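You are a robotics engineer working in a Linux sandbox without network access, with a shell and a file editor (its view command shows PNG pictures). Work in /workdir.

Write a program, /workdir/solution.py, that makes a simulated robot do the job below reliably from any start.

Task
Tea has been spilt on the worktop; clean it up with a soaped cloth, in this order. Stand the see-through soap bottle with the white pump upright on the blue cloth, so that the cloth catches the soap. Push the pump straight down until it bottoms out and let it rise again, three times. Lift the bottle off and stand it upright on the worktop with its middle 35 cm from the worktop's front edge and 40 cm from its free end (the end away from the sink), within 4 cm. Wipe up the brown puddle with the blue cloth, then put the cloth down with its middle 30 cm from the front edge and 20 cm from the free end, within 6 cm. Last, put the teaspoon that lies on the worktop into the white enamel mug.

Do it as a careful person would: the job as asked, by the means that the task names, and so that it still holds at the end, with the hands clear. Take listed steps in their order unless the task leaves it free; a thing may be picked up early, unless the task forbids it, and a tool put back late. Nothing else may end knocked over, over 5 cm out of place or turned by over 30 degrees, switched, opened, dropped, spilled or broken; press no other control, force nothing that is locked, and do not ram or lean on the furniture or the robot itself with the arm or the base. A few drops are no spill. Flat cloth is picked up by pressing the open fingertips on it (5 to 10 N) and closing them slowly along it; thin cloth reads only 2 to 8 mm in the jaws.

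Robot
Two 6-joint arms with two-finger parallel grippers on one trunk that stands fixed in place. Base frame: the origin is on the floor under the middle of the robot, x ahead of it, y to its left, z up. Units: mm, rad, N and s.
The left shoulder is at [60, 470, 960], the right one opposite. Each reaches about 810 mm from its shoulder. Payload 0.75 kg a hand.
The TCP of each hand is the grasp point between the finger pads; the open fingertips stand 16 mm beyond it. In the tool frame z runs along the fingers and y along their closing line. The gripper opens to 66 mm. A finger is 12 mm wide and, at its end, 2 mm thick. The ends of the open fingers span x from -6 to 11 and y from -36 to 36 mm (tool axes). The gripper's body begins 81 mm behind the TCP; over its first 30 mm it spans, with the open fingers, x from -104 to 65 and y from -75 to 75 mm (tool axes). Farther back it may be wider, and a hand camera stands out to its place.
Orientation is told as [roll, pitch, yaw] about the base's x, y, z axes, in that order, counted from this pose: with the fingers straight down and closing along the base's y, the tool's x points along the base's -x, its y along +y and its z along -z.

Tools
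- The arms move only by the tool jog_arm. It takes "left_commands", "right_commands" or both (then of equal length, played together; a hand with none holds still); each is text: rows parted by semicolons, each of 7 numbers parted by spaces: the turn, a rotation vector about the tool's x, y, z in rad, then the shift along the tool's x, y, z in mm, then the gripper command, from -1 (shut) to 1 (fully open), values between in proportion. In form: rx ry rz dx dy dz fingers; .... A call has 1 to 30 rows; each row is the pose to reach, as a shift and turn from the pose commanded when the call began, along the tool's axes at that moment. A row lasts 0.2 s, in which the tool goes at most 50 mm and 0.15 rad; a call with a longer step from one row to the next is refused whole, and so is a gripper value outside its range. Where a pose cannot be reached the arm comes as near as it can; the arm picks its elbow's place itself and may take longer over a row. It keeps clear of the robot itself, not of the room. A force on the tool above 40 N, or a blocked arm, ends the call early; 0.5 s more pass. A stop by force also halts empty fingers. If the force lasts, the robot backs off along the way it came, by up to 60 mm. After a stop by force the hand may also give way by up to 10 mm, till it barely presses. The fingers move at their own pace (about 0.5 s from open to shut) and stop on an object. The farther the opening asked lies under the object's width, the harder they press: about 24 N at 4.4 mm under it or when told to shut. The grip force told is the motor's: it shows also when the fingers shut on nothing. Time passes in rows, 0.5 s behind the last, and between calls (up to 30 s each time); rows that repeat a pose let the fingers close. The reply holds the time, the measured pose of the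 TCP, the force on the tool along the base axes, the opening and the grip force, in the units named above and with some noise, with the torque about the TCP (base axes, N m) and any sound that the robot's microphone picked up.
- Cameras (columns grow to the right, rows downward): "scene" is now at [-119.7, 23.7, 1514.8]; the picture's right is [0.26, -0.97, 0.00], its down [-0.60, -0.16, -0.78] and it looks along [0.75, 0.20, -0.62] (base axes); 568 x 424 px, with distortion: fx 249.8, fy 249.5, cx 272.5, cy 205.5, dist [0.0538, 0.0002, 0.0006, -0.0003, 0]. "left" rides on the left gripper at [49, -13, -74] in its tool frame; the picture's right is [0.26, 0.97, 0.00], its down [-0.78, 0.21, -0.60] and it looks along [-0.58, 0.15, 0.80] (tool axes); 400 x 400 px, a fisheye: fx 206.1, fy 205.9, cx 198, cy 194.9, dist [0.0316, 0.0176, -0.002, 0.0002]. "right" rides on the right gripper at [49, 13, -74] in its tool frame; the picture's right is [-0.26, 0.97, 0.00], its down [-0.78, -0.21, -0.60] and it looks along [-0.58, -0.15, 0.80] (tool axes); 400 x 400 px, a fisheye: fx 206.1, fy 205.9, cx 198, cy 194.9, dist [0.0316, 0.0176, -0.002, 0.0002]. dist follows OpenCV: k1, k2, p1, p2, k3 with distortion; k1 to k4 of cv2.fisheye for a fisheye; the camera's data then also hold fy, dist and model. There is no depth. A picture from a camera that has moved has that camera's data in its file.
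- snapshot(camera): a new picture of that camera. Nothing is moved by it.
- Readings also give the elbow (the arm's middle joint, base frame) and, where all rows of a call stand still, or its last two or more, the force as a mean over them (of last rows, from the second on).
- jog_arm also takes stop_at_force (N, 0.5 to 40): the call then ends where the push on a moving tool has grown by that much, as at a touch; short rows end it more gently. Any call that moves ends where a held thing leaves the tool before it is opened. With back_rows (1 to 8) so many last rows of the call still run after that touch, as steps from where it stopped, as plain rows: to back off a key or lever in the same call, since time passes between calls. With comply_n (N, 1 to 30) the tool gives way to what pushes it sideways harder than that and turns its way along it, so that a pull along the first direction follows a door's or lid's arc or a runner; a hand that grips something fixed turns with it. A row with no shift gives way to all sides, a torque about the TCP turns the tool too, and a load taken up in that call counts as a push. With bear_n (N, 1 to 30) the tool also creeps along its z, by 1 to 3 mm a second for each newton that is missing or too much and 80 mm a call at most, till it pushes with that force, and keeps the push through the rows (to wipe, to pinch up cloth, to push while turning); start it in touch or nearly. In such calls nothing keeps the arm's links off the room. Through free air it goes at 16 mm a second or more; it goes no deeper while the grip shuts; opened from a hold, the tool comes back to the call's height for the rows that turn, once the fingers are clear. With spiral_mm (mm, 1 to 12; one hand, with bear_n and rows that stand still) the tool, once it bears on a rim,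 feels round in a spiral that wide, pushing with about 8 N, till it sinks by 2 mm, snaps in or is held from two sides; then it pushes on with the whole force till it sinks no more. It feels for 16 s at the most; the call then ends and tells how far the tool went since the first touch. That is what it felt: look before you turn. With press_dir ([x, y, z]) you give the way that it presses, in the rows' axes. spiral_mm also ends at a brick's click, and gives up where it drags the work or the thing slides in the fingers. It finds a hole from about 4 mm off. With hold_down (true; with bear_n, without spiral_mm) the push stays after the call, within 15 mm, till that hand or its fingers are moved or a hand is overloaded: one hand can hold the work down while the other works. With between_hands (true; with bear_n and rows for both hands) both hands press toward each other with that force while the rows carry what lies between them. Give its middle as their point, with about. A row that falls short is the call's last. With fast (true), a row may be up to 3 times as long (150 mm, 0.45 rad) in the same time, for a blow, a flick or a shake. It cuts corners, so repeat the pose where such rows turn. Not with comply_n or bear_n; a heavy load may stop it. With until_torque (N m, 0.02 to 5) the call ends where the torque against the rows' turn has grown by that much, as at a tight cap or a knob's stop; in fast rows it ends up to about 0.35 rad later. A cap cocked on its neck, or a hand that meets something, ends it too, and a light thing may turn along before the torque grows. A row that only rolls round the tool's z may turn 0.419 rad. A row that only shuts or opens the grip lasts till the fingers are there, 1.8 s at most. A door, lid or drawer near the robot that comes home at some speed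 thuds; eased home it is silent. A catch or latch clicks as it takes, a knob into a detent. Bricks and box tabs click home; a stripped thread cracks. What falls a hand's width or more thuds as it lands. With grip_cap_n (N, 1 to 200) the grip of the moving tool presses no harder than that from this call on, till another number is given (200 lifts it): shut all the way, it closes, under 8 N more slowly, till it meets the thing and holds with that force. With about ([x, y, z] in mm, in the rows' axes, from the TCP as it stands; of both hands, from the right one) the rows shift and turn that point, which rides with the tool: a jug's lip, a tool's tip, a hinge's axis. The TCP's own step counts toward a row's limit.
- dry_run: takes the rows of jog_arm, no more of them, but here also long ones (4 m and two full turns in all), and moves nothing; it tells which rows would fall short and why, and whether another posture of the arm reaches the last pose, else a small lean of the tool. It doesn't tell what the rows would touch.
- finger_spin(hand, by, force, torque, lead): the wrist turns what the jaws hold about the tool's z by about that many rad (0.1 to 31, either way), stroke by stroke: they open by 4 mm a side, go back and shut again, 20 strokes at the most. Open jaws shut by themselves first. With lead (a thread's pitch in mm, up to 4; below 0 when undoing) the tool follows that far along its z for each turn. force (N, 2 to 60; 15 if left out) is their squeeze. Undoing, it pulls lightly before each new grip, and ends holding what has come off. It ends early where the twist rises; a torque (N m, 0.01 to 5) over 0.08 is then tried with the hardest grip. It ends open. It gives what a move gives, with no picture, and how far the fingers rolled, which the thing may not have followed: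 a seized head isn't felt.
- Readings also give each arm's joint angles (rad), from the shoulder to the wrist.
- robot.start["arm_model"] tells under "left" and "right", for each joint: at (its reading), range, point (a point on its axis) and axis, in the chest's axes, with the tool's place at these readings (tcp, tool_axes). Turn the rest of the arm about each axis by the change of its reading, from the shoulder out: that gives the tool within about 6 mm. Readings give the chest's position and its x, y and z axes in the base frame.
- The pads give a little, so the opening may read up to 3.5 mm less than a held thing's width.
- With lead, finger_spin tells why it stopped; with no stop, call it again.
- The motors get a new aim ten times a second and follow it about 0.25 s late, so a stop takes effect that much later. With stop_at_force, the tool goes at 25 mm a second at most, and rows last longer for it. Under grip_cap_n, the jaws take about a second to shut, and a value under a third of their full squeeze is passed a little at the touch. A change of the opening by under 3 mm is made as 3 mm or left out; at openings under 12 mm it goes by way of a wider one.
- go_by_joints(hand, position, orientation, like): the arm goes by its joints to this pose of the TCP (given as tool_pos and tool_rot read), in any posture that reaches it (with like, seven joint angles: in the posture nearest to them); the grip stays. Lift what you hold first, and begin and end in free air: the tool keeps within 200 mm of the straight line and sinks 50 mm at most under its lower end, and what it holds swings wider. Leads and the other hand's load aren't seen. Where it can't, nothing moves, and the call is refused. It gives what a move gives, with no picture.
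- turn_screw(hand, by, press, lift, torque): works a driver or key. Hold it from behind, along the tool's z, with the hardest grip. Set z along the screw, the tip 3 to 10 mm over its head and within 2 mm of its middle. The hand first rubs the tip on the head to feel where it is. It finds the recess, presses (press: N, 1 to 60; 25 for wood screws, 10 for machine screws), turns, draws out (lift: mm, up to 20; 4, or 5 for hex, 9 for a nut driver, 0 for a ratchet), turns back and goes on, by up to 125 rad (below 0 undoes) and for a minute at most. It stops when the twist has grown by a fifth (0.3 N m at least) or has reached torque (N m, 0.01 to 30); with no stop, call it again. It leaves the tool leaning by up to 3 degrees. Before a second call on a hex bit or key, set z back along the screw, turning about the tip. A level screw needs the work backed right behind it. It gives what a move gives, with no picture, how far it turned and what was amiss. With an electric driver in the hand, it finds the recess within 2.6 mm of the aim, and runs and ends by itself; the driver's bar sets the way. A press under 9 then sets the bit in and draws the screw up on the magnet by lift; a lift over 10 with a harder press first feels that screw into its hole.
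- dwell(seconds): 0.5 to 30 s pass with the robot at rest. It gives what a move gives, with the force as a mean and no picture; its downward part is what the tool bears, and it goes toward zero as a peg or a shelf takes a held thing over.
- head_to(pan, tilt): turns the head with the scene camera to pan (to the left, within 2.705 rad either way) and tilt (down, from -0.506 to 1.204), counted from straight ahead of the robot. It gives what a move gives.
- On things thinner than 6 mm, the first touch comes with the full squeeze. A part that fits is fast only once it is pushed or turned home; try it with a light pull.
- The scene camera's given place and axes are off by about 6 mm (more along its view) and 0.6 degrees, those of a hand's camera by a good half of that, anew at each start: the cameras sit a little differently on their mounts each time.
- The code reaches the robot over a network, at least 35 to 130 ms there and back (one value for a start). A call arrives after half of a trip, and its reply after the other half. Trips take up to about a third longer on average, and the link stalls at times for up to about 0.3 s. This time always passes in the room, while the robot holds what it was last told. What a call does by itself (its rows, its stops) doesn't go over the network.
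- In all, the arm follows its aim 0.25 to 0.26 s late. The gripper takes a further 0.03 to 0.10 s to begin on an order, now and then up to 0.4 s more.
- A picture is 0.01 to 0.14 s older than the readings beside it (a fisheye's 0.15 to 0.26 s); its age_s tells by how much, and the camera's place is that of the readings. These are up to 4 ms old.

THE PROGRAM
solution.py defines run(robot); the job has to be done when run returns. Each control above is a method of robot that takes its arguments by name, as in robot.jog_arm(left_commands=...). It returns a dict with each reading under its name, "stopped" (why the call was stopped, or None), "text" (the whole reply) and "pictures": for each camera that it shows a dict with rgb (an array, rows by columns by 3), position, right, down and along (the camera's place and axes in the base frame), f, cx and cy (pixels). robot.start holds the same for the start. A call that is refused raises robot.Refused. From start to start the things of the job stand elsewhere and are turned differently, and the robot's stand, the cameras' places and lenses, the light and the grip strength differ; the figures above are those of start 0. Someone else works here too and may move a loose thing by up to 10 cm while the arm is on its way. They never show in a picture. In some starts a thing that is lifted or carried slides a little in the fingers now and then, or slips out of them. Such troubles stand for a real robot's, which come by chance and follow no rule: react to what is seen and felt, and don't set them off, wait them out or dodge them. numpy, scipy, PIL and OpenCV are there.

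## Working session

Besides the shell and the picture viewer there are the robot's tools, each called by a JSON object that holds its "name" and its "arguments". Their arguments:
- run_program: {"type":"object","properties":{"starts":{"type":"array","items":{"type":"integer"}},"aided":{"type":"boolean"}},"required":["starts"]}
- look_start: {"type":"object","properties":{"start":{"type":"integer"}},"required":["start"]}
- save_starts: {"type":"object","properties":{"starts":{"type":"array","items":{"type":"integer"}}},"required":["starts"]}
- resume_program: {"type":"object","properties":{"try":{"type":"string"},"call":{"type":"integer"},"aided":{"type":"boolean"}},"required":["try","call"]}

Start 0 reads:
t: 0.0
left_tool_pos: [300.4, 470.2, 1157.9]
left_tool_rot: [0.0, 0.007, 0.0]
left_wrist_force: [-0.9, 0.0, -0.2]
left_wrist_torque: [-0.01, 0.05, 0.0]
left_width: 65.9
left_grip_force: 0.0
left_joint angles: [-0.002, -0.335, 0.0, 1.585, 0.0, 1.901, -0.003]
left_elbow: [17.0, 470.0, 1263.0]
right_tool_pos: [300.5, -470.2, 1158.6]
right_tool_rot: [-0.002, 0.005, -0.004]
right_wrist_force: [0.1, 0.0, -0.6]
right_wrist_torque: [-0.02, -0.02, 0.0]
right_width: 65.9
right_grip_force: 0.0
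right_joint angles: [0.0, -0.337, 0.0, 1.583, -0.002, 1.901, 0.002]
right_elbow: [17.0, -470.0, 1263.0]
chest position: [0.1, 0.0, 960.1]
chest axes: [[1.0, 0.0, 0.0], [0.0, 1.0, 0.0], [0.0, 0.0, 1.0]]
head pan, tilt: [0.265, 0.674]
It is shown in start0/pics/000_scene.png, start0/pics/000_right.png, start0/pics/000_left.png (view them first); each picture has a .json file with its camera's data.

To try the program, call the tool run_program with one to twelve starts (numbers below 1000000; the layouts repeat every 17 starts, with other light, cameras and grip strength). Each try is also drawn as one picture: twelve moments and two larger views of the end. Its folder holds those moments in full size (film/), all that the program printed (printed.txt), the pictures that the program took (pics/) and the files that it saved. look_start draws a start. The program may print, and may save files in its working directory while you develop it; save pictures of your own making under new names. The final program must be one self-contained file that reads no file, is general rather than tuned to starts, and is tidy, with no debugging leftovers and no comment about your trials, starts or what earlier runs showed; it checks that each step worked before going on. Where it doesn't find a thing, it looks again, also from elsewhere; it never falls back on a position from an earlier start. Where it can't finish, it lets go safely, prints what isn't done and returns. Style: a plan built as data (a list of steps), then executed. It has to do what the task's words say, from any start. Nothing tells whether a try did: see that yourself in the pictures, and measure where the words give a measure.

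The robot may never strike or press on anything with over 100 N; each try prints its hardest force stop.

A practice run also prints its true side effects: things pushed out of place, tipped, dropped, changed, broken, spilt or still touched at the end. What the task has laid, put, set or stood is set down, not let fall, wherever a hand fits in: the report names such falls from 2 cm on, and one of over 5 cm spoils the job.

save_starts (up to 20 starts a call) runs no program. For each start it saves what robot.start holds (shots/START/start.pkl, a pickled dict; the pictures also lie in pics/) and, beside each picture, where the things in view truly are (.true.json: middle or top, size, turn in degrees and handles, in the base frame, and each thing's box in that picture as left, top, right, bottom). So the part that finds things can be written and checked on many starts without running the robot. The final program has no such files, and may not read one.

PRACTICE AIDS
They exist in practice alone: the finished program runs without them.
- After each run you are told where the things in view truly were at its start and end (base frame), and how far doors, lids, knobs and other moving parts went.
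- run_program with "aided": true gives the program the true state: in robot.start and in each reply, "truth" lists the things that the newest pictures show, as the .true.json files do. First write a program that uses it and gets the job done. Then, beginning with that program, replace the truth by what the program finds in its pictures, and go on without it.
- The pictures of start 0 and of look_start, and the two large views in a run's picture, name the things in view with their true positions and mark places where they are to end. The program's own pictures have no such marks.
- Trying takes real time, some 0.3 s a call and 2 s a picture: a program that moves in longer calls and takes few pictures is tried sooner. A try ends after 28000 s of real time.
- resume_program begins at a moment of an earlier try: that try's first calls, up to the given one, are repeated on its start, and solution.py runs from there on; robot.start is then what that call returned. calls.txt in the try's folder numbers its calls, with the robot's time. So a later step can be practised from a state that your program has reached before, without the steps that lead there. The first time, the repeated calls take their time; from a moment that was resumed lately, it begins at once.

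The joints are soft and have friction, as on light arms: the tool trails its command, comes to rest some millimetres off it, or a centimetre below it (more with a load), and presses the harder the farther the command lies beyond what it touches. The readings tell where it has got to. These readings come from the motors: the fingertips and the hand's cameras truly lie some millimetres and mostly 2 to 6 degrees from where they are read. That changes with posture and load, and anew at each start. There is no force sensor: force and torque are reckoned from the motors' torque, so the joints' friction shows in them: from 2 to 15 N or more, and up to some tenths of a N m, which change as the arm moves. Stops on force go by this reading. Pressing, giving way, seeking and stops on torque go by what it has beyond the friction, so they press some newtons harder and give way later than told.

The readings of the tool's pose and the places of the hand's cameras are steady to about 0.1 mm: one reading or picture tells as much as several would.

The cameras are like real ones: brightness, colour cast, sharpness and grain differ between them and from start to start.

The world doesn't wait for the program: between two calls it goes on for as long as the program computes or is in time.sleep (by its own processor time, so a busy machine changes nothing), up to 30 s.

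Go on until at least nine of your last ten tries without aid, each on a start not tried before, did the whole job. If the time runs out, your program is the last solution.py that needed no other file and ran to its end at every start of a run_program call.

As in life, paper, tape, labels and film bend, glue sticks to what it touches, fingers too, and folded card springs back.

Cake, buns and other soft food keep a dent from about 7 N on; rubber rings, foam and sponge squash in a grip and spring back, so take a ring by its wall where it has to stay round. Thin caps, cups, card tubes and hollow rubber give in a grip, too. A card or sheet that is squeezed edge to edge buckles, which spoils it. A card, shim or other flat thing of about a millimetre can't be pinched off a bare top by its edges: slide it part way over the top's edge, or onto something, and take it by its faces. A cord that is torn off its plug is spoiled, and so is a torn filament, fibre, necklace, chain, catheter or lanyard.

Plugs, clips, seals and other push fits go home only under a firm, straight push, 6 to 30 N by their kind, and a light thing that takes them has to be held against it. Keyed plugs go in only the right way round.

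```bash
cd /workdir; ls -laR . | head -50; cat start0/pics/*.json; nproc; free -g; python3 -c "import numpy, scipy, cv2, PIL; print(numpy.__version__, scipy.__version__, cv2.__version__, PIL.__version__)"; python3 --version; pip list 2>/dev/null
```

```text
.:
total 16
drwxr-xr-x  4 agent agent 4096 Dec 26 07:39 .
drwxr-xr-x 22 root  root  4096 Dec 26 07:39 ..
drwxr-xr-x  2 agent agent 4096 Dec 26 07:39 pics
drwxr-xr-x  3 agent agent 4096 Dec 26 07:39 start0

./pics:
total 8
drwxr-xr-x 2 agent agent 4096 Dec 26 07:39 .
drwxr-xr-x 4 agent agent 4096 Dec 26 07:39 ..

./start0:
total 12
drwxr-xr-x 3 agent agent 4096 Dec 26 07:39 .
drwxr-xr-x 4 agent agent 4096 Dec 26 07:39 ..
drwxr-xr-x 2 agent agent 4096 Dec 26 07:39 pics

./start0/pics:
total 740
drwxr-xr-x 2 agent agent   4096 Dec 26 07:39 .
drwxr-xr-x 3 agent agent   4096 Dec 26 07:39 ..
-rw-r--r-- 1 agent agent    268 Jan  1  1970 000_left.json
-rw-r--r-- 1 agent agent 204968 Jan  1  1970 000_left.png
-rw-r--r-- 1 agent agent    272 Jan  1  1970 000_right.json
-rw-r--r-- 1 agent agent 241714 Jan  1  1970 000_right.png
-rw-r--r-- 1 agent agent    273 Jan  1  1970 000_scene.json
-rw-r--r-- 1 agent agent 281483 Jan  1  1970 000_scene.png
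{"position": [251.8, 457.7, 1232.7], "right": [-0.2552, 0.9669, 0.0015], "down": [0.7803, 0.2051, 0.5908], "along": [0.5709, 0.152, -0.8068], "f": 206.1, "cx": 198.0, "cy": 194.9, "fy": 205.9, "dist": [0.0316, 0.0176, -0.002, 0.0002], "model": "fisheye", "age_s": 0.2}{"position": [252.0, -457.0, 1232.5], "right": [0.2584, 0.966, -0.0028], "down": [0.7783, -0.2066, 0.593], "along": [0.5723, -0.1554, -0.8052], "f": 206.1, "cx": 198.0, "cy": 194.9, "fy": 205.9, "dist": [0.0316, 0.0176, -0.002, 0.0002], "model": "fisheye", "age_s": 0.167}{"position": [-119.7, 23.7, 1514.8], "right": [0.2614, -0.9652, 0.0], "down": [-0.6019, -0.163, -0.7818], "along": [0.7546, 0.2043, -0.6235], "f": 249.8, "cx": 272.5, "cy": 205.5, "fy": 249.5, "dist": [0.0538, 0.0002, 0.0006, -0.0003, 0], "model": "radial", "age_s": 0.039}2
               total        used        free      shared  buff/cache   available
Mem:               3           0           3           0           0           3
Swap:              0           0           0
2.3.5 1.16.1 4.12.0 12.3.0
Python 3.13.15
```

View /workdir/start0/pics/000_scene.png

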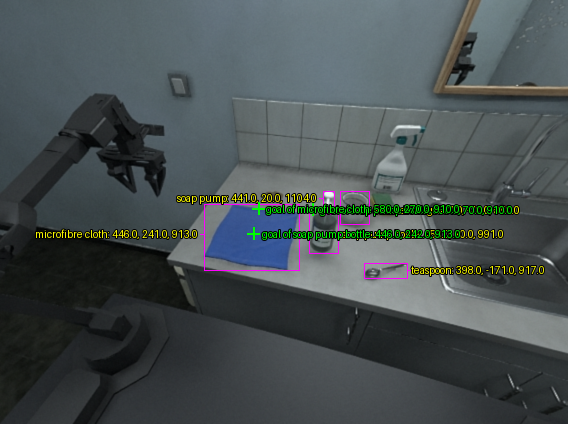

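View /workdir/start0/pics/000_right.png

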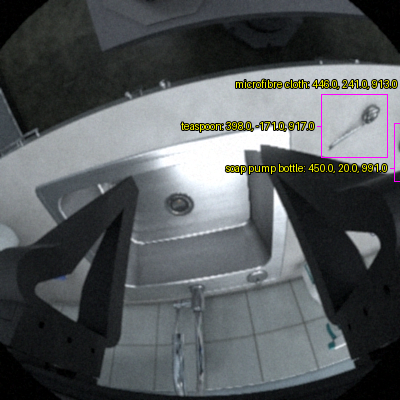

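View /workdir/start0/pics/000_left.png

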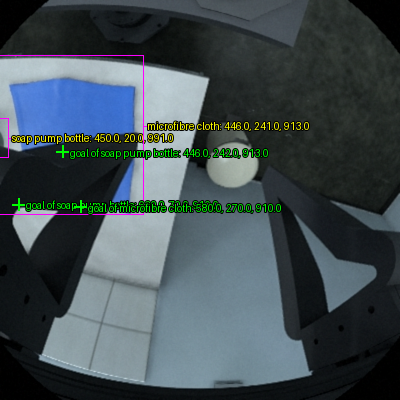

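{"name": "save_starts", "arguments": {"starts": [0,1,2,3,4,5,6,7,8,9,10,11,12,13,14,15,16]}}

```text
shots/0: start.pkl, pics/000_scene.true.json, pics/000_right.true.json, pics/000_left.true.json
shots/1: start.pkl, pics/000_scene.true.json, pics/000_right.true.json, pics/000_left.true.json
shots/2: start.pkl, pics/000_scene.true.json, pics/000_right.true.json, pics/000_left.true.json
shots/3: start.pkl, pics/000_scene.true.json, pics/000_right.true.json, pics/000_left.true.json
shots/4: start.pkl, pics/000_scene.true.json, pics/000_right.true.json, pics/000_left.true.json
shots/5: start.pkl, pics/000_scene.true.json, pics/000_right.true.json, pics/000_left.true.json
shots/6: start.pkl, pics/000_scene.true.json, pics/000_right.true.json, pics/000_left.true.json
shots/7: start.pkl, pics/000_scene.true.json, pics/000_right.true.json, pics/000_left.true.json
shots/8: start.pkl, pics/000_scene.true.json, pics/000_right.true.json, pics/000_left.true.json
shots/9: start.pkl, pics/000_scene.true.json, pics/000_right.true.json, pics/000_left.true.json
shots/10: start.pkl, pics/000_scene.true.json, pics/000_right.true.json, pics/000_left.true.json
shots/11: start.pkl, pics/000_scene.true.json, pics/000_right.true.json, pics/000_left.true.json
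shots/12: start.pkl, pics/000_scene.true.json, pics/000_right.true.json, pics/000_left.true.json
shots/13: start.pkl, pics/000_scene.true.json, pics/000_right.true.json, pics/000_left.true.json
shots/14: start.pkl, pics/000_scene.true.json, pics/000_right.true.json, pics/000_left.true.json
shots/15: start.pkl, pics/000_scene.true.json, pics/000_right.true.json, pics/000_left.true.json
shots/16: start.pkl, pics/000_scene.true.json, pics/000_right.true.json, pics/000_left.true.json
```

```bash
cd /workdir; ls -R shots/0; cat shots/0/pics/*.true.json; python3 -c "
import pickle
s=pickle.load(open('shots/0/start.pkl','rb'))
for k,v in s.items():
    if k=='pictures':
        for c,p in v.items():
            print(c,{a:(b if a!='rgb' else b.shape) for a,b in p.items()})
    else: print(k,repr(v))
"
```

```text
shots/0:
pics
start.pkl

shots/0/pics:
000_left.json
000_left.png
000_left.true.json
000_right.json
000_right.png
000_right.true.json
000_scene.json
000_scene.png
000_scene.true.json
{"time_s": 0.0, "things": [{"name": "soap pump bottle", "centre": [450.0, 20.0, 991.0], "size": [72.0, 71.0, 162.0], "yaw": 90.0, "tilt": 0, "foot_top_z": [910.0, 1072.0], "box": [-50, 118, 8, 157]}, {"name": "microfibre cloth", "centre": [446.0, 241.0, 913.0], "corners": [[312.0, 363.0, 913.0], [327.0, 104.0, 914.0], [589.0, 115.0, 913.0], [575.0, 374.0, 913.0]], "top_z": 915.0, "own_corners": [[589.0, 115.0, 913.0], [575.0, 374.0, 913.0], [312.0, 363.0, 913.0], [327.0, 104.0, 914.0]], "lies_open": 1.0, "box": [-4, 55, 143, 214]}, {"name": "soap pump", "centre": [441.0, 20.0, 1104.0], "handles": [[450.0, 20.0, 1114.0]], "moves": "slides", "axis": [0.0, 0.0, -1.0], "now": -0.0, "shut_open": [0.0, 13.0]}, {"name": "left sink unit worktop", "top": [588.0, 93.0, 910.0], "size": [747.0, 596.0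], "yaw": -90.0}, {"name": "teaspoon", "centre": [398.0, -171.0, 917.0], "size": [140.0, 29.0, 14.0], "yaw": 123.0, "tilt": 0, "foot_top_z": [910.0, 924.0], "handles": [[409.0, -187.0, 917.0]]}, {"name": "enamel mug", "centre": [631.0, -70.0, 950.0], "size": [118.0, 86.0, 80.0], "yaw": 7.0, "tilt": 0, "foot_top_z": [910.0, 990.0], "handles": [[687.0, -63.0, 961.0]]}]}{"time_s": 0.0, "things": [{"name": "soap pump bottle", "centre": [450.0, 20.0, 991.0], "size": [72.0, 71.0, 162.0], "yaw": 90.0, "tilt": 0, "foot_top_z": [910.0, 1072.0], "box": [394, 123, 447, 181]}, {"name": "microfibre cloth", "centre": [446.0, 241.0, 913.0], "corners": [[312.0, 363.0, 913.0], [327.0, 104.0, 914.0], [589.0, 115.0, 913.0], [575.0, 374.0, 913.0]], "top_z": 915.0, "own_corners": [[589.0, 115.0, 913.0], [575.0, 374.0, 913.0], [312.0, 363.0, 913.0], [327.0, 104.0, 914.0]], "lies_open": 1.0, "box": [419, 90, 446, 169]}, {"name": "soap pump", "centre": [441.0, 20.0, 1104.0], "handles": [[450.0, 20.0, 1114.0]], "moves": "slides", "axis": [0.0, 0.0, -1.0], "now": -0.0, "shut_open": [0.0, 13.0]}, {"name": "left sink unit worktop", "top": [588.0, 93.0, 910.0], "size": [747.0, 596.0], "yaw": -90.0}, {"name": "teaspoon", "centre": [398.0, -171.0, 917.0], "size": [140.0, 29.0, 14.0], "yaw": 123.0, "tilt": 0, "foot_top_z": [910.0, 924.0], "handles": [[409.0, -187.0, 917.0]], "box": [321, 94, 387, 157]}, {"name": "enamel mug", "centre": [631.0, -70.0, 950.0], "size": [118.0, 86.0, 80.0], "yaw": 7.0, "tilt": 0, "foot_top_z": [910.0, 990.0], "handles": [[687.0, -63.0, 961.0]]}]}{"time_s": 0.0, "things": [{"name": "soap pump bottle", "centre": [450.0, 20.0, 991.0], "size": [72.0, 71.0, 162.0], "yaw": 90.0, "tilt": 0, "foot_top_z": [910.0, 1072.0], "box": [309, 209, 338, 253]}, {"name": "microfibre cloth",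 "centre": [446.0, 241.0, 913.0], "corners": [[312.0, 363.0, 913.0], [327.0, 104.0, 914.0], [589.0, 115.0, 913.0], [575.0, 374.0, 913.0]], "top_z": 915.0, "own_corners": [[589.0, 115.0, 913.0], [575.0, 374.0, 913.0], [312.0, 363.0, 913.0], [327.0, 104.0, 914.0]], "lies_open": 1.0, "box": [204, 204, 299, 270]}, {"name": "soap pump", "centre": [441.0, 20.0, 1104.0], "handles": [[450.0, 20.0, 1114.0]], "moves": "slides", "axis": [0.0, 0.0, -1.0], "now": -0.0, "shut_open": [0.0, 13.0], "box": [323, 191, 334, 214]}, {"name": "left sink unit worktop", "top": [588.0, 93.0, 910.0], "size": [747.0, 596.0], "yaw": -90.0}, {"name": "teaspoon", "centre": [398.0, -171.0, 917.0], "size": [140.0, 29.0, 14.0], "yaw": 123.0, "tilt": 0, "foot_top_z": [910.0, 924.0], "handles": [[409.0, -187.0, 917.0]], "box": [364, 263, 407, 278]}, {"name": "enamel mug", "centre": [631.0, -70.0, 950.0], "size": [118.0, 86.0, 80.0], "yaw": 7.0, "tilt": 0, "foot_top_z": [910.0, 990.0], "handles": [[687.0, -63.0, 961.0]], "box": [340, 191, 369, 224]}]}stopped None
text 't: 0.0\nleft_tool_pos: [300.4, 470.2, 1157.9]\nleft_tool_rot: [0.0, 0.007, 0.0]\nleft_wrist_force: [-0.9, 0.0, -0.2]\nleft_wrist_torque: [-0.01, 0.05, 0.0]\nleft_width: 65.9\nleft_grip_force: 0.0\nleft_joint angles: [-0.002, -0.335, 0.0, 1.585, 0.0, 1.901, -0.003]\nleft_elbow: [17.0, 470.0, 1263.0]\nright_tool_pos: [300.5, -470.2, 1158.6]\nright_tool_rot: [-0.002, 0.005, -0.004]\nright_wrist_force: [0.1, 0.0, -0.6]\nright_wrist_torque: [-0.02, -0.02, 0.0]\nright_width: 65.9\nright_grip_force: 0.0\nright_joint angles: [0.0, -0.337, 0.0, 1.583, -0.002, 1.901, 0.002]\nright_elbow: [17.0, -470.0, 1263.0]\nchest position: [0.1, 0.0, 960.1]\nchest axes: [[1.0, 0.0, 0.0], [0.0, 1.0, 0.0], [0.0, 0.0, 1.0]]\nhead pan, tilt: [0.265, 0.674]'
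t 0.0
left_tool_pos [300.4, 470.2, 1157.9]
left_tool_rot [0.0, 0.007, 0.0]
left_wrist_force [-0.9, 0.0, -0.2]
left_wrist_torque [-0.01, 0.05, 0.0]
left_width 65.9
left_grip_force 0.0
left_joint angles [-0.002, -0.335, 0.0, 1.585, 0.0, 1.901, -0.003]
left_elbow [17.0, 470.0, 1263.0]
right_tool_pos [300.5, -470.2, 1158.6]
right_tool_rot [-0.002, 0.005, -0.004]
right_wrist_force [0.1, 0.0, -0.6]
right_wrist_torque [-0.02, -0.02, 0.0]
right_width 65.9
right_grip_force 0.0
right_joint angles [0.0, -0.337, 0.0, 1.583, -0.002, 1.901, 0.002]
right_elbow [17.0, -470.0, 1263.0]
chest position [0.1, 0.0, 960.1]
chest axes [[1.0, 0.0, 0.0], [0.0, 1.0, 0.0], [0.0, 0.0, 1.0]]
head pan, tilt [0.265, 0.674]
scene {'position': array([-119.7,   23.7, 1514.8]), 'right': array([ 0.2614, -0.9652,  0.    ]), 'down': array([-0.6019, -0.163 , -0.7818]), 'along': array([ 0.7546,  0.2043, -0.6235]), 'f': 249.8, 'cx': 272.5, 'cy': 205.5, 'fy': 249.5, 'dist': array([ 0.0538,  0.0002,  0.0006, -0.0003,  0.    ]), 'model': 'radial', 'age_s': 0.039, 'rgb': (424, 568, 3)}
right {'position': array([ 252. , -457. , 1232.5]), 'right': array([ 0.2584,  0.966 , -0.0028]), 'down': array([ 0.7783, -0.2066,  0.593 ]), 'along': array([ 0.5723, -0.1554, -0.8052]), 'f': 206.1, 'cx': 198.0, 'cy': 194.9, 'fy': 205.9, 'dist': array([ 0.0316,  0.0176, -0.002 ,  0.0002]), 'model': 'fisheye', 'age_s': 0.167, 'rgb': (400, 400, 3)}
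left {'position': array([ 251.8,  457.7, 1232.7]), 'right': array([-0.2552,  0.9669,  0.0015]), 'down': array([0.7803, 0.2051, 0.5908]), 'along': array([ 0.5709,  0.152 , -0.8068]), 'f': 206.1, 'cx': 198.0, 'cy': 194.9, 'fy': 205.9, 'dist': array([ 0.0316,  0.0176, -0.002 ,  0.0002]), 'model': 'fisheye', 'age_s': 0.2, 'rgb': (400, 400, 3)}
arm_model {'left': {'at': [-0.00175, -0.3358, 0.0, 1.58511, 0.00035, 1.90066, -0.00314], 'range': [[-3.05433, 3.05433], [-1.81514, 1.22173], [0.0, 0.0], [0.03491, 3.10669], [-3.05433, 3.05433], [-1.8326, 2.19911], [-3.05433, 3.05433]], 'point': [[60.0, 470.0, -48.0], [60.0, 470.0, 0.0], [60.0, 470.0, 0.0], [17.4, 469.9, 302.9], [207.2, 470.2, 366.0], [302.0, 470.4, 397.6], [301.2, 470.4, 292.9]], 'axis': [[0.0, 0.0, -1.0], [-0.0017, 1.0, 0.0], [0.0, 0.0, 0.0], [-0.0017, 1.0, 0.0], [-0.9488, -0.0016, -0.3159], [-0.0016, 1.0, -0.0004], [0.0084, 0.0004, 1.0]], 'slides': [False, False, False, False, False, False, False], 'tcp': [300.4, 470.3, 197.9], 'tool_axes': [[-1.0, 0.0008, 0.0076], [0.0008, 1.0, -0.0004], [-0.0076, -0.0004, -1.0]]}, 'right': {'at': [0.0, -0.33632, 0.0, 1.58301, -0.0014, 1.90066, 0.0014], 'range': [[-3.05433, 3.05433], [-1.81514, 1.22173], [0.0, 0.0], [0.03491, 3.10669], [-3.05433, 3.05433], [-1.8326, 2.19911], [-3.05433, 3.05433]], 'point': [[60.0, -470.0, -48.1], [60.0, -470.0, 0.0], [60.0, -470.0, 0.0], [17.2, -470.0, 302.8], [206.8, -470.0, 366.5], [301.6, -470.0, 398.4], [301.0, -470.1, 293.6]], 'axis': [[0.0, 0.0, 1.0], [0.0, 1.0, 0.0], [0.0, 0.0, 0.0], [0.0, 1.0, 0.0], [0.948, 0.0, 0.3183], [0.0005, 1.0, -0.0014], [-0.0059, -0.0014, -1.0]], 'slides': [False, False, False, False, False, False, False], 'tcp': [300.5, -470.3, 198.6], 'tool_axes': [[-1.0, 0.0027, 0.0051], [0.0026, 1.0, -0.0014], [-0.0051, -0.0014,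 -1.0]]}}
```

```bash
cd /workdir; mkdir -p dev; cat > dev/summ.py <<'E'
import json,pickle,sys,numpy as np
from PIL import Image
ims=[]
for i in range(17):
    s=pickle.load(open(f'shots/{i}/start.pkl','rb'))
    th={}
    for c in ('scene','left','right'):
        for t in json.load(open(f'shots/{i}/pics/000_{c}.true.json'))['things']: th.setdefault(t['name'],t)
    print('---',i,s['head pan, tilt'],s['left_tool_pos'],s['right_tool_pos'],s['chest position'], s['pictures']['scene']['rgb'].shape, s['pictures']['left']['rgb'].shape,s['pictures']['scene']['f'])
    for n,t in th.items():
        print('  ',n,{k:v for k,v in t.items() if k in('centre','top','size','yaw','handles','corners')})
    ims.append(s['pictures']['scene']['rgb'])
for k in range(0,17,6):
    W=Image.new('RGB',(568*3,424*2))
    for j,im in enumerate(ims[k:k+6]): W.paste(Image.fromarray(im),((j%3)*568,(j//3)*424))
    W.save(f'dev/m{k}.png')
E
python3 dev/summ.py
```

```text
--- 0 [0.265, 0.674] [300.4, 470.2, 1157.9] [300.5, -470.2, 1158.6] [0.1, 0.0, 960.1] (424, 568, 3) (400, 400, 3) 249.8
   soap pump bottle {'centre': [450.0, 20.0, 991.0], 'size': [72.0, 71.0, 162.0], 'yaw': 90.0}
   microfibre cloth {'centre': [446.0, 241.0, 913.0], 'corners': [[312.0, 363.0, 913.0], [327.0, 104.0, 914.0], [589.0, 115.0, 913.0], [575.0, 374.0, 913.0]]}
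   soap pump {'centre': [441.0, 20.0, 1104.0], 'handles': [[450.0, 20.0, 1114.0]]}
   left sink unit worktop {'top': [588.0, 93.0, 910.0], 'size': [747.0, 596.0], 'yaw': -90.0}
   teaspoon {'centre': [398.0, -171.0, 917.0], 'size': [140.0, 29.0, 14.0], 'yaw': 123.0, 'handles': [[409.0, -187.0, 917.0]]}
   enamel mug {'centre': [631.0, -70.0, 950.0], 'size': [118.0, 86.0, 80.0], 'yaw': 7.0, 'handles': [[687.0, -63.0, 961.0]]}
--- 1 [0.11, 0.757] [300.6, 469.6, 1157.8] [300.3, -469.6, 1158.6] [-0.0, 0.1, 960.0] (424, 568, 3) (400, 400, 3) 247.0
   soap pump bottle {'centre': [450.0, 20.0, 991.0], 'size': [72.0, 71.0, 162.0], 'yaw': 90.0}
   microfibre cloth {'centre': [446.0, 241.0, 913.0], 'corners': [[312.0, 363.0, 913.0], [327.0, 104.0, 914.0], [589.0, 115.0, 913.0], [575.0, 374.0, 913.0]]}
   soap pump {'centre': [441.0, 20.0, 1104.0], 'handles': [[450.0, 20.0, 1114.0]]}
   left sink unit worktop {'top': [588.0, 93.0, 910.0], 'size': [747.0, 596.0], 'yaw': -90.0}
   teaspoon {'centre': [450.0, -59.0, 917.0], 'size': [140.0, 29.0, 14.0], 'yaw': 176.0, 'handles': [[469.0, -60.0, 917.0]]}
   enamel mug {'centre': [549.0, -190.0, 950.0], 'size': [118.0, 86.0, 80.0], 'yaw': 130.0, 'handles': [[513.0, -147.0, 961.0]]}
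--- 2 [0.154, 0.859] [300.4, 470.6, 1158.0] [300.6, -470.5, 1158.0] [0.1, -0.0, 959.8] (424, 568, 3) (400, 400, 3) 260.7
   soap pump bottle {'centre': [450.0, 20.0, 991.0], 'size': [72.0, 71.0, 162.0], 'yaw': 90.0}
   microfibre cloth {'centre': [446.0, 241.0, 913.0], 'corners': [[312.0, 363.0, 913.0], [327.0, 104.0, 914.0], [589.0, 115.0, 913.0], [575.0, 374.0, 913.0]]}
   soap pump {'centre': [441.0, 20.0, 1104.0], 'handles': [[450.0, 20.0, 1114.0]]}
   left sink unit worktop {'top': [588.0, 93.0, 910.0], 'size': [747.0, 596.0], 'yaw': -90.0}
   teaspoon {'centre': [347.0, -149.0, 917.0], 'size': [140.0, 29.0, 14.0], 'yaw': 4.0, 'handles': [[328.0, -150.0, 917.0]]}
   enamel mug {'centre': [549.0, -175.0, 950.0], 'size': [118.0, 86.0, 80.0], 'yaw': -106.0, 'handles': [[533.0, -230.0, 961.0]]}
--- 3 [0.323, 0.843] [300.2, 469.7, 1158.6] [300.2, -470.0, 1158.5] [0.0, 0.0, 960.0] (424, 568, 3) (400, 400, 3) 230.7
   soap pump bottle {'centre': [450.0, 120.0, 991.0], 'size': [72.0, 71.0, 162.0], 'yaw': 90.0}
   microfibre cloth {'centre': [446.0, 341.0, 913.0], 'corners': [[312.0, 463.0, 913.0], [327.0, 204.0, 914.0], [589.0, 215.0, 913.0], [575.0, 474.0, 913.0]]}
   soap pump {'centre': [441.0, 120.0, 1104.0], 'handles': [[450.0, 120.0, 1114.0]]}
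   left sink unit worktop {'top': [588.0, 193.0, 910.0], 'size': [747.0, 596.0], 'yaw': -90.0}
   teaspoon {'centre': [387.0, -5.0, 917.0], 'size': [140.0, 29.0, 14.0], 'yaw': -18.0, 'handles': [[368.0, 1.0, 917.0]]}
   enamel mug {'centre': [560.0, -33.0, 950.0], 'size': [118.0, 86.0, 80.0], 'yaw': 133.0, 'handles': [[521.0, 9.0, 961.0]]}
   soap pump collar {'centre': [450.0, 120.0, 997.0], 'size': [32.0, 32.0, 160.0], 'yaw': 90.0}
   tap spout {'centre': [750.0, -480.0, 1182.0], 'handles': [[638.0, -480.0, 1146.0]]}
--- 4 [0.108, 0.812] [300.2, 469.8, 1158.0] [300.5, -469.7, 1158.0] [-0.0, 0.3, 960.1] (424, 568, 3) (400, 400, 3) 274.7
   soap pump bottle {'centre': [450.0, 20.0, 991.0], 'size': [72.0, 71.0, 162.0], 'yaw': 90.0}
   microfibre cloth {'centre': [446.0, 241.0, 913.0], 'corners': [[312.0, 363.0, 913.0], [327.0, 104.0, 914.0], [589.0, 115.0, 913.0], [575.0, 374.0, 913.0]]}
   soap pump {'centre': [441.0, 20.0, 1104.0], 'handles': [[450.0, 20.0, 1114.0]]}
   left sink unit worktop {'top': [588.0, 93.0, 910.0], 'size': [747.0, 596.0], 'yaw': -90.0}
   teaspoon {'centre': [357.0, -6.0, 917.0], 'size': [140.0, 29.0, 14.0], 'yaw': -78.0, 'handles': [[353.0, 13.0, 917.0]]}
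   enamel mug {'centre': [532.0, -116.0, 950.0], 'size': [118.0, 86.0, 80.0], 'yaw': 108.0, 'handles': [[515.0, -62.0, 961.0]]}
--- 5 [-0.031, 0.904] [300.1, 470.1, 1157.7] [300.4, -470.2, 1158.6] [0.2, 0.1, 960.0] (424, 568, 3) (400, 400, 3) 213.9
   soap pump bottle {'centre': [450.0, 20.0, 991.0], 'size': [72.0, 71.0, 162.0], 'yaw': 90.0}
   microfibre cloth {'centre': [446.0, 241.0, 913.0], 'corners': [[312.0, 363.0, 913.0], [327.0, 104.0, 914.0], [589.0, 115.0, 913.0], [575.0, 374.0, 913.0]]}
   soap pump {'centre': [441.0, 20.0, 1104.0], 'handles': [[450.0, 20.0, 1114.0]]}
   left sink unit worktop {'top': [588.0, 93.0, 910.0], 'size': [747.0, 596.0], 'yaw': -90.0}
   teaspoon {'centre': [320.0, -161.0, 917.0], 'size': [140.0, 29.0, 14.0], 'yaw': 59.0, 'handles': [[310.0, -178.0, 917.0]]}
   enamel mug {'centre': [559.0, -152.0, 950.0], 'size': [118.0, 86.0, 80.0], 'yaw': 162.0, 'handles': [[505.0, -135.0, 961.0]]}
--- 6 [0.257, 0.726] [300.4, 470.2, 1158.0] [300.7, -470.0, 1158.4] [-0.0, -0.1, 960.2] (424, 568, 3) (400, 400, 3) 264.8
   soap pump bottle {'centre': [450.0, 20.0, 991.0], 'size': [72.0, 71.0, 162.0], 'yaw': 90.0}
   microfibre cloth {'centre': [446.0, 241.0, 913.0], 'corners': [[312.0, 363.0, 913.0], [327.0, 104.0, 914.0], [589.0, 115.0, 913.0], [575.0, 374.0, 913.0]]}
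   soap pump {'centre': [441.0, 20.0, 1104.0], 'handles': [[450.0, 20.0, 1114.0]]}
   left sink unit worktop {'top': [588.0, 93.0, 910.0], 'size': [747.0, 596.0], 'yaw': -90.0}
   teaspoon {'centre': [355.0, -175.0, 917.0], 'size': [140.0, 29.0, 14.0], 'yaw': 94.0, 'handles': [[356.0, -194.0, 917.0]]}
   enamel mug {'centre': [549.0, -107.0, 950.0], 'size': [118.0, 86.0, 80.0], 'yaw': -164.0, 'handles': [[494.0, -123.0, 961.0]]}
--- 7 [0.243, 0.682] [300.6, 470.2, 1157.9] [300.4, -469.5, 1158.6] [0.1, -0.1, 959.8] (424, 568, 3) (400, 400, 3) 264.3
   soap pump bottle {'centre': [450.0, 70.0, 991.0], 'size': [72.0, 71.0, 162.0], 'yaw': 90.0}
   microfibre cloth {'centre': [446.0, 291.0, 913.0], 'corners': [[312.0, 413.0, 913.0], [327.0, 154.0, 914.0], [589.0, 165.0, 913.0], [575.0, 424.0, 913.0]]}
   soap pump {'centre': [441.0, 70.0, 1104.0], 'handles': [[450.0, 70.0, 1114.0]]}
   left sink unit worktop {'top': [588.0, 143.0, 910.0], 'size': [747.0, 596.0], 'yaw': -90.0}
   teaspoon {'centre': [392.0, -94.0, 917.0], 'size': [140.0, 29.0, 14.0], 'yaw': -102.0, 'handles': [[396.0, -75.0, 917.0]]}
   enamel mug {'centre': [543.0, -72.0, 950.0], 'size': [118.0, 86.0, 80.0], 'yaw': 39.0, 'handles': [[586.0, -36.0, 961.0]]}
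   soap pump collar {'centre': [450.0, 70.0, 997.0], 'size': [32.0, 32.0, 160.0], 'yaw': 90.0}
--- 8 [-0.007, 0.604] [300.3, 469.9, 1157.6] [300.2, -470.0, 1158.6] [0.0, -0.0, 959.9] (424, 568, 3) (400, 400, 3) 238.7
   soap pump bottle {'centre': [450.0, -30.0, 991.0], 'size': [72.0, 71.0, 162.0], 'yaw': 90.0}
   microfibre cloth {'centre': [446.0, 191.0, 913.0], 'corners': [[312.0, 313.0, 913.0], [327.0, 54.0, 914.0], [589.0, 65.0, 913.0], [575.0, 324.0, 913.0]]}
   soap pump {'centre': [441.0, -30.0, 1104.0], 'handles': [[450.0, -30.0, 1114.0]]}
   left sink unit worktop {'top': [588.0, 43.0, 910.0], 'size': [747.0, 596.0], 'yaw': -90.0}
   teaspoon {'centre': [397.0, -262.0, 917.0], 'size': [140.0, 29.0, 14.0], 'yaw': 77.0, 'handles': [[393.0, -281.0, 917.0]]}
   enamel mug {'centre': [595.0, -111.0, 950.0], 'size': [118.0, 86.0, 80.0], 'yaw': 162.0, 'handles': [[541.0, -94.0, 961.0]]}
--- 9 [0.157, 0.721] [300.6, 470.0, 1157.9] [300.7, -469.4, 1158.4] [0.1, -0.0, 960.0] (424, 568, 3) (400, 400, 3) 237.5
   soap pump bottle {'centre': [450.0, 20.0, 991.0], 'size': [72.0, 71.0, 162.0], 'yaw': 90.0}
   microfibre cloth {'centre': [446.0, 241.0, 913.0], 'corners': [[312.0, 363.0, 913.0], [327.0, 104.0, 914.0], [589.0, 115.0, 913.0], [575.0, 374.0, 913.0]]}
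   soap pump {'centre': [441.0, 20.0, 1104.0], 'handles': [[450.0, 20.0, 1114.0]]}
   left sink unit worktop {'top': [588.0, 93.0, 910.0], 'size': [747.0, 596.0], 'yaw': -90.0}
   teaspoon {'centre': [333.0, -97.0, 917.0], 'size': [140.0, 29.0, 14.0], 'yaw': -87.0, 'handles': [[332.0, -78.0, 917.0]]}
   enamel mug {'centre': [552.0, -159.0, 950.0], 'size': [118.0, 86.0, 80.0], 'yaw': 178.0, 'handles': [[495.0, -157.0, 961.0]]}
--- 10 [0.195, 0.648] [300.1, 470.3, 1158.2] [300.3, -470.2, 1158.0] [0.1, -0.0, 959.9] (424, 568, 3) (400, 400, 3) 268.6
   soap pump bottle {'centre': [450.0, 20.0, 991.0], 'size': [72.0, 71.0, 162.0], 'yaw': 90.0}
   microfibre cloth {'centre': [446.0, 241.0, 913.0], 'corners': [[312.0, 363.0, 913.0], [327.0, 104.0, 914.0], [589.0, 115.0, 913.0], [575.0, 374.0, 913.0]]}
   soap pump {'centre': [441.0, 20.0, 1104.0], 'handles': [[450.0, 20.0, 1114.0]]}
   left sink unit worktop {'top': [588.0, 93.0, 910.0], 'size': [747.0, 596.0], 'yaw': -90.0}
   teaspoon {'centre': [377.0, -199.0, 917.0], 'size': [140.0, 29.0, 14.0], 'yaw': -54.0, 'handles': [[365.0, -183.0, 917.0]]}
   enamel mug {'centre': [538.0, -123.0, 950.0], 'size': [118.0, 86.0, 80.0], 'yaw': -173.0, 'handles': [[482.0, -130.0, 961.0]]}
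--- 11 [0.072, 0.887] [300.4, 470.2, 1158.1] [300.4, -470.4, 1159.0] [0.2, 0.2, 960.1] (424, 568, 3) (400, 400, 3) 250.5
   soap pump bottle {'centre': [450.0, 20.0, 991.0], 'size': [72.0, 71.0, 162.0], 'yaw': 90.0}
   microfibre cloth {'centre': [446.0, 241.0, 913.0], 'corners': [[312.0, 363.0, 913.0], [327.0, 104.0, 914.0], [589.0, 115.0, 913.0], [575.0, 374.0, 913.0]]}
   soap pump {'centre': [441.0, 20.0, 1104.0], 'handles': [[450.0, 20.0, 1114.0]]}
   left sink unit worktop {'top': [588.0, 93.0, 910.0], 'size': [747.0, 596.0], 'yaw': -90.0}
   teaspoon {'centre': [371.0, -186.0, 917.0], 'size': [140.0, 29.0, 14.0], 'yaw': -33.0, 'handles': [[355.0, -176.0, 917.0]]}
   enamel mug {'centre': [644.0, -46.0, 950.0], 'size': [118.0, 86.0, 80.0], 'yaw': -5.0, 'handles': [[700.0, -52.0, 961.0]]}
--- 12 [0.113, 0.717] [300.4, 470.5, 1157.7] [300.4, -469.8, 1158.3] [-0.1, 0.0, 959.9] (424, 568, 3) (400, 400, 3) 257.5
   soap pump bottle {'centre': [450.0, 20.0, 991.0], 'size': [72.0, 71.0, 162.0], 'yaw': 90.0}
   microfibre cloth {'centre': [446.0, 241.0, 913.0], 'corners': [[312.0, 363.0, 913.0], [327.0, 104.0, 914.0], [589.0, 115.0, 913.0], [575.0, 374.0, 913.0]]}
   soap pump {'centre': [441.0, 20.0, 1104.0], 'handles': [[450.0, 20.0, 1114.0]]}
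   left sink unit worktop {'top': [588.0, 93.0, 910.0], 'size': [747.0, 596.0], 'yaw': -90.0}
   teaspoon {'centre': [332.0, -166.0, 917.0], 'size': [140.0, 29.0, 14.0], 'yaw': -74.0, 'handles': [[326.0, -147.0, 917.0]]}
   enamel mug {'centre': [461.0, -108.0, 950.0], 'size': [118.0, 86.0, 80.0], 'yaw': -90.0, 'handles': [[461.0, -165.0, 961.0]]}
--- 13 [0.077, 0.89] [300.5, 470.3, 1157.4] [300.3, -470.0, 1158.8] [0.2, -0.1, 960.0] (424, 568, 3) (400, 400, 3) 229.2
   soap pump bottle {'centre': [450.0, 20.0, 991.0], 'size': [72.0, 71.0, 162.0], 'yaw': 90.0}
   microfibre cloth {'centre': [446.0, 241.0, 913.0], 'corners': [[312.0, 363.0, 913.0], [327.0, 104.0, 914.0], [589.0, 115.0, 913.0], [575.0, 374.0, 913.0]]}
   soap pump {'centre': [441.0, 20.0, 1104.0], 'handles': [[450.0, 20.0, 1114.0]]}
   left sink unit worktop {'top': [588.0, 93.0, 910.0], 'size': [747.0, 596.0], 'yaw': -90.0}
   teaspoon {'centre': [342.0, -4.0, 917.0], 'size': [140.0, 29.0, 14.0], 'yaw': -72.0, 'handles': [[336.0, 14.0, 917.0]]}
   enamel mug {'centre': [558.0, -120.0, 950.0], 'size': [118.0, 86.0, 80.0], 'yaw': 44.0, 'handles': [[599.0, -81.0, 961.0]]}
--- 14 [0.176, 0.873] [300.3, 470.0, 1158.6] [300.4, -470.5, 1158.1] [0.2, -0.1, 959.9] (424, 568, 3) (400, 400, 3) 229.4
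   soap pump bottle {'centre': [500.0, 70.0, 991.0], 'size': [72.0, 71.0, 162.0], 'yaw': 90.0}
   microfibre cloth {'centre': [496.0, 291.0, 913.0], 'corners': [[362.0, 413.0, 913.0], [377.0, 154.0, 914.0], [639.0, 165.0, 913.0], [625.0, 424.0, 913.0]]}
   soap pump {'centre': [491.0, 70.0, 1104.0], 'handles': [[500.0, 70.0, 1114.0]]}
   left sink unit worktop {'top': [638.0, 143.0, 910.0], 'size': [747.0, 596.0], 'yaw': -90.0}
   teaspoon {'centre': [396.0, -146.0, 917.0], 'size': [140.0, 29.0, 14.0], 'yaw': 136.0, 'handles': [[410.0, -159.0, 917.0]]}
   enamel mug {'centre': [600.0, -119.0, 950.0], 'size': [118.0, 86.0, 80.0], 'yaw': -98.0, 'handles': [[592.0, -175.0, 961.0]]}
--- 15 [0.147, 0.852] [300.5, 469.9, 1157.9] [300.7, -470.3, 1158.2] [-0.1, 0.0, 960.1] (424, 568, 3) (400, 400, 3) 271.0
   soap pump bottle {'centre': [450.0, -30.0, 991.0], 'size': [72.0, 71.0, 162.0], 'yaw': 90.0}
   microfibre cloth {'centre': [446.0, 191.0, 913.0], 'corners': [[312.0, 313.0, 913.0], [327.0, 54.0, 914.0], [589.0, 65.0, 913.0], [575.0, 324.0, 913.0]]}
   soap pump {'centre': [441.0, -30.0, 1104.0], 'handles': [[450.0, -30.0, 1114.0]]}
   left sink unit worktop {'top': [588.0, 43.0, 910.0], 'size': [747.0, 596.0], 'yaw': -90.0}
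   teaspoon {'centre': [387.0, -112.0, 917.0], 'size': [140.0, 29.0, 14.0], 'yaw': -11.0, 'handles': [[368.0, -108.0, 917.0]]}
   enamel mug {'centre': [552.0, -223.0, 950.0], 'size': [118.0, 86.0, 80.0], 'yaw': -162.0, 'handles': [[498.0, -240.0, 961.0]]}
--- 16 [0.288, 0.883] [300.6, 469.9, 1158.4] [300.5, -469.5, 1158.8] [0.1, -0.1, 959.9] (424, 568, 3) (400, 400, 3) 239.6
   soap pump bottle {'centre': [450.0, 70.0, 991.0], 'size': [72.0, 71.0, 162.0], 'yaw': 90.0}
   microfibre cloth {'centre': [446.0, 291.0, 913.0], 'corners': [[312.0, 413.0, 913.0], [327.0, 154.0, 914.0], [589.0, 165.0, 913.0], [575.0, 424.0, 913.0]]}
   soap pump {'centre': [441.0, 70.0, 1104.0], 'handles': [[450.0, 70.0, 1114.0]]}
   left sink unit worktop {'top': [588.0, 143.0, 910.0], 'size': [747.0, 596.0], 'yaw': -90.0}
   teaspoon {'centre': [384.0, -62.0, 917.0], 'size': [140.0, 29.0, 14.0], 'yaw': -67.0, 'handles': [[376.0, -44.0, 917.0]]}
   enamel mug {'centre': [532.0, -75.0, 950.0], 'size': [118.0, 86.0, 80.0], 'yaw': -60.0, 'handles': [[560.0, -124.0, 961.0]]}
   soap pump collar {'centre': [450.0, 70.0, 997.0], 'size': [32.0, 32.0, 160.0], 'yaw': 90.0}
```

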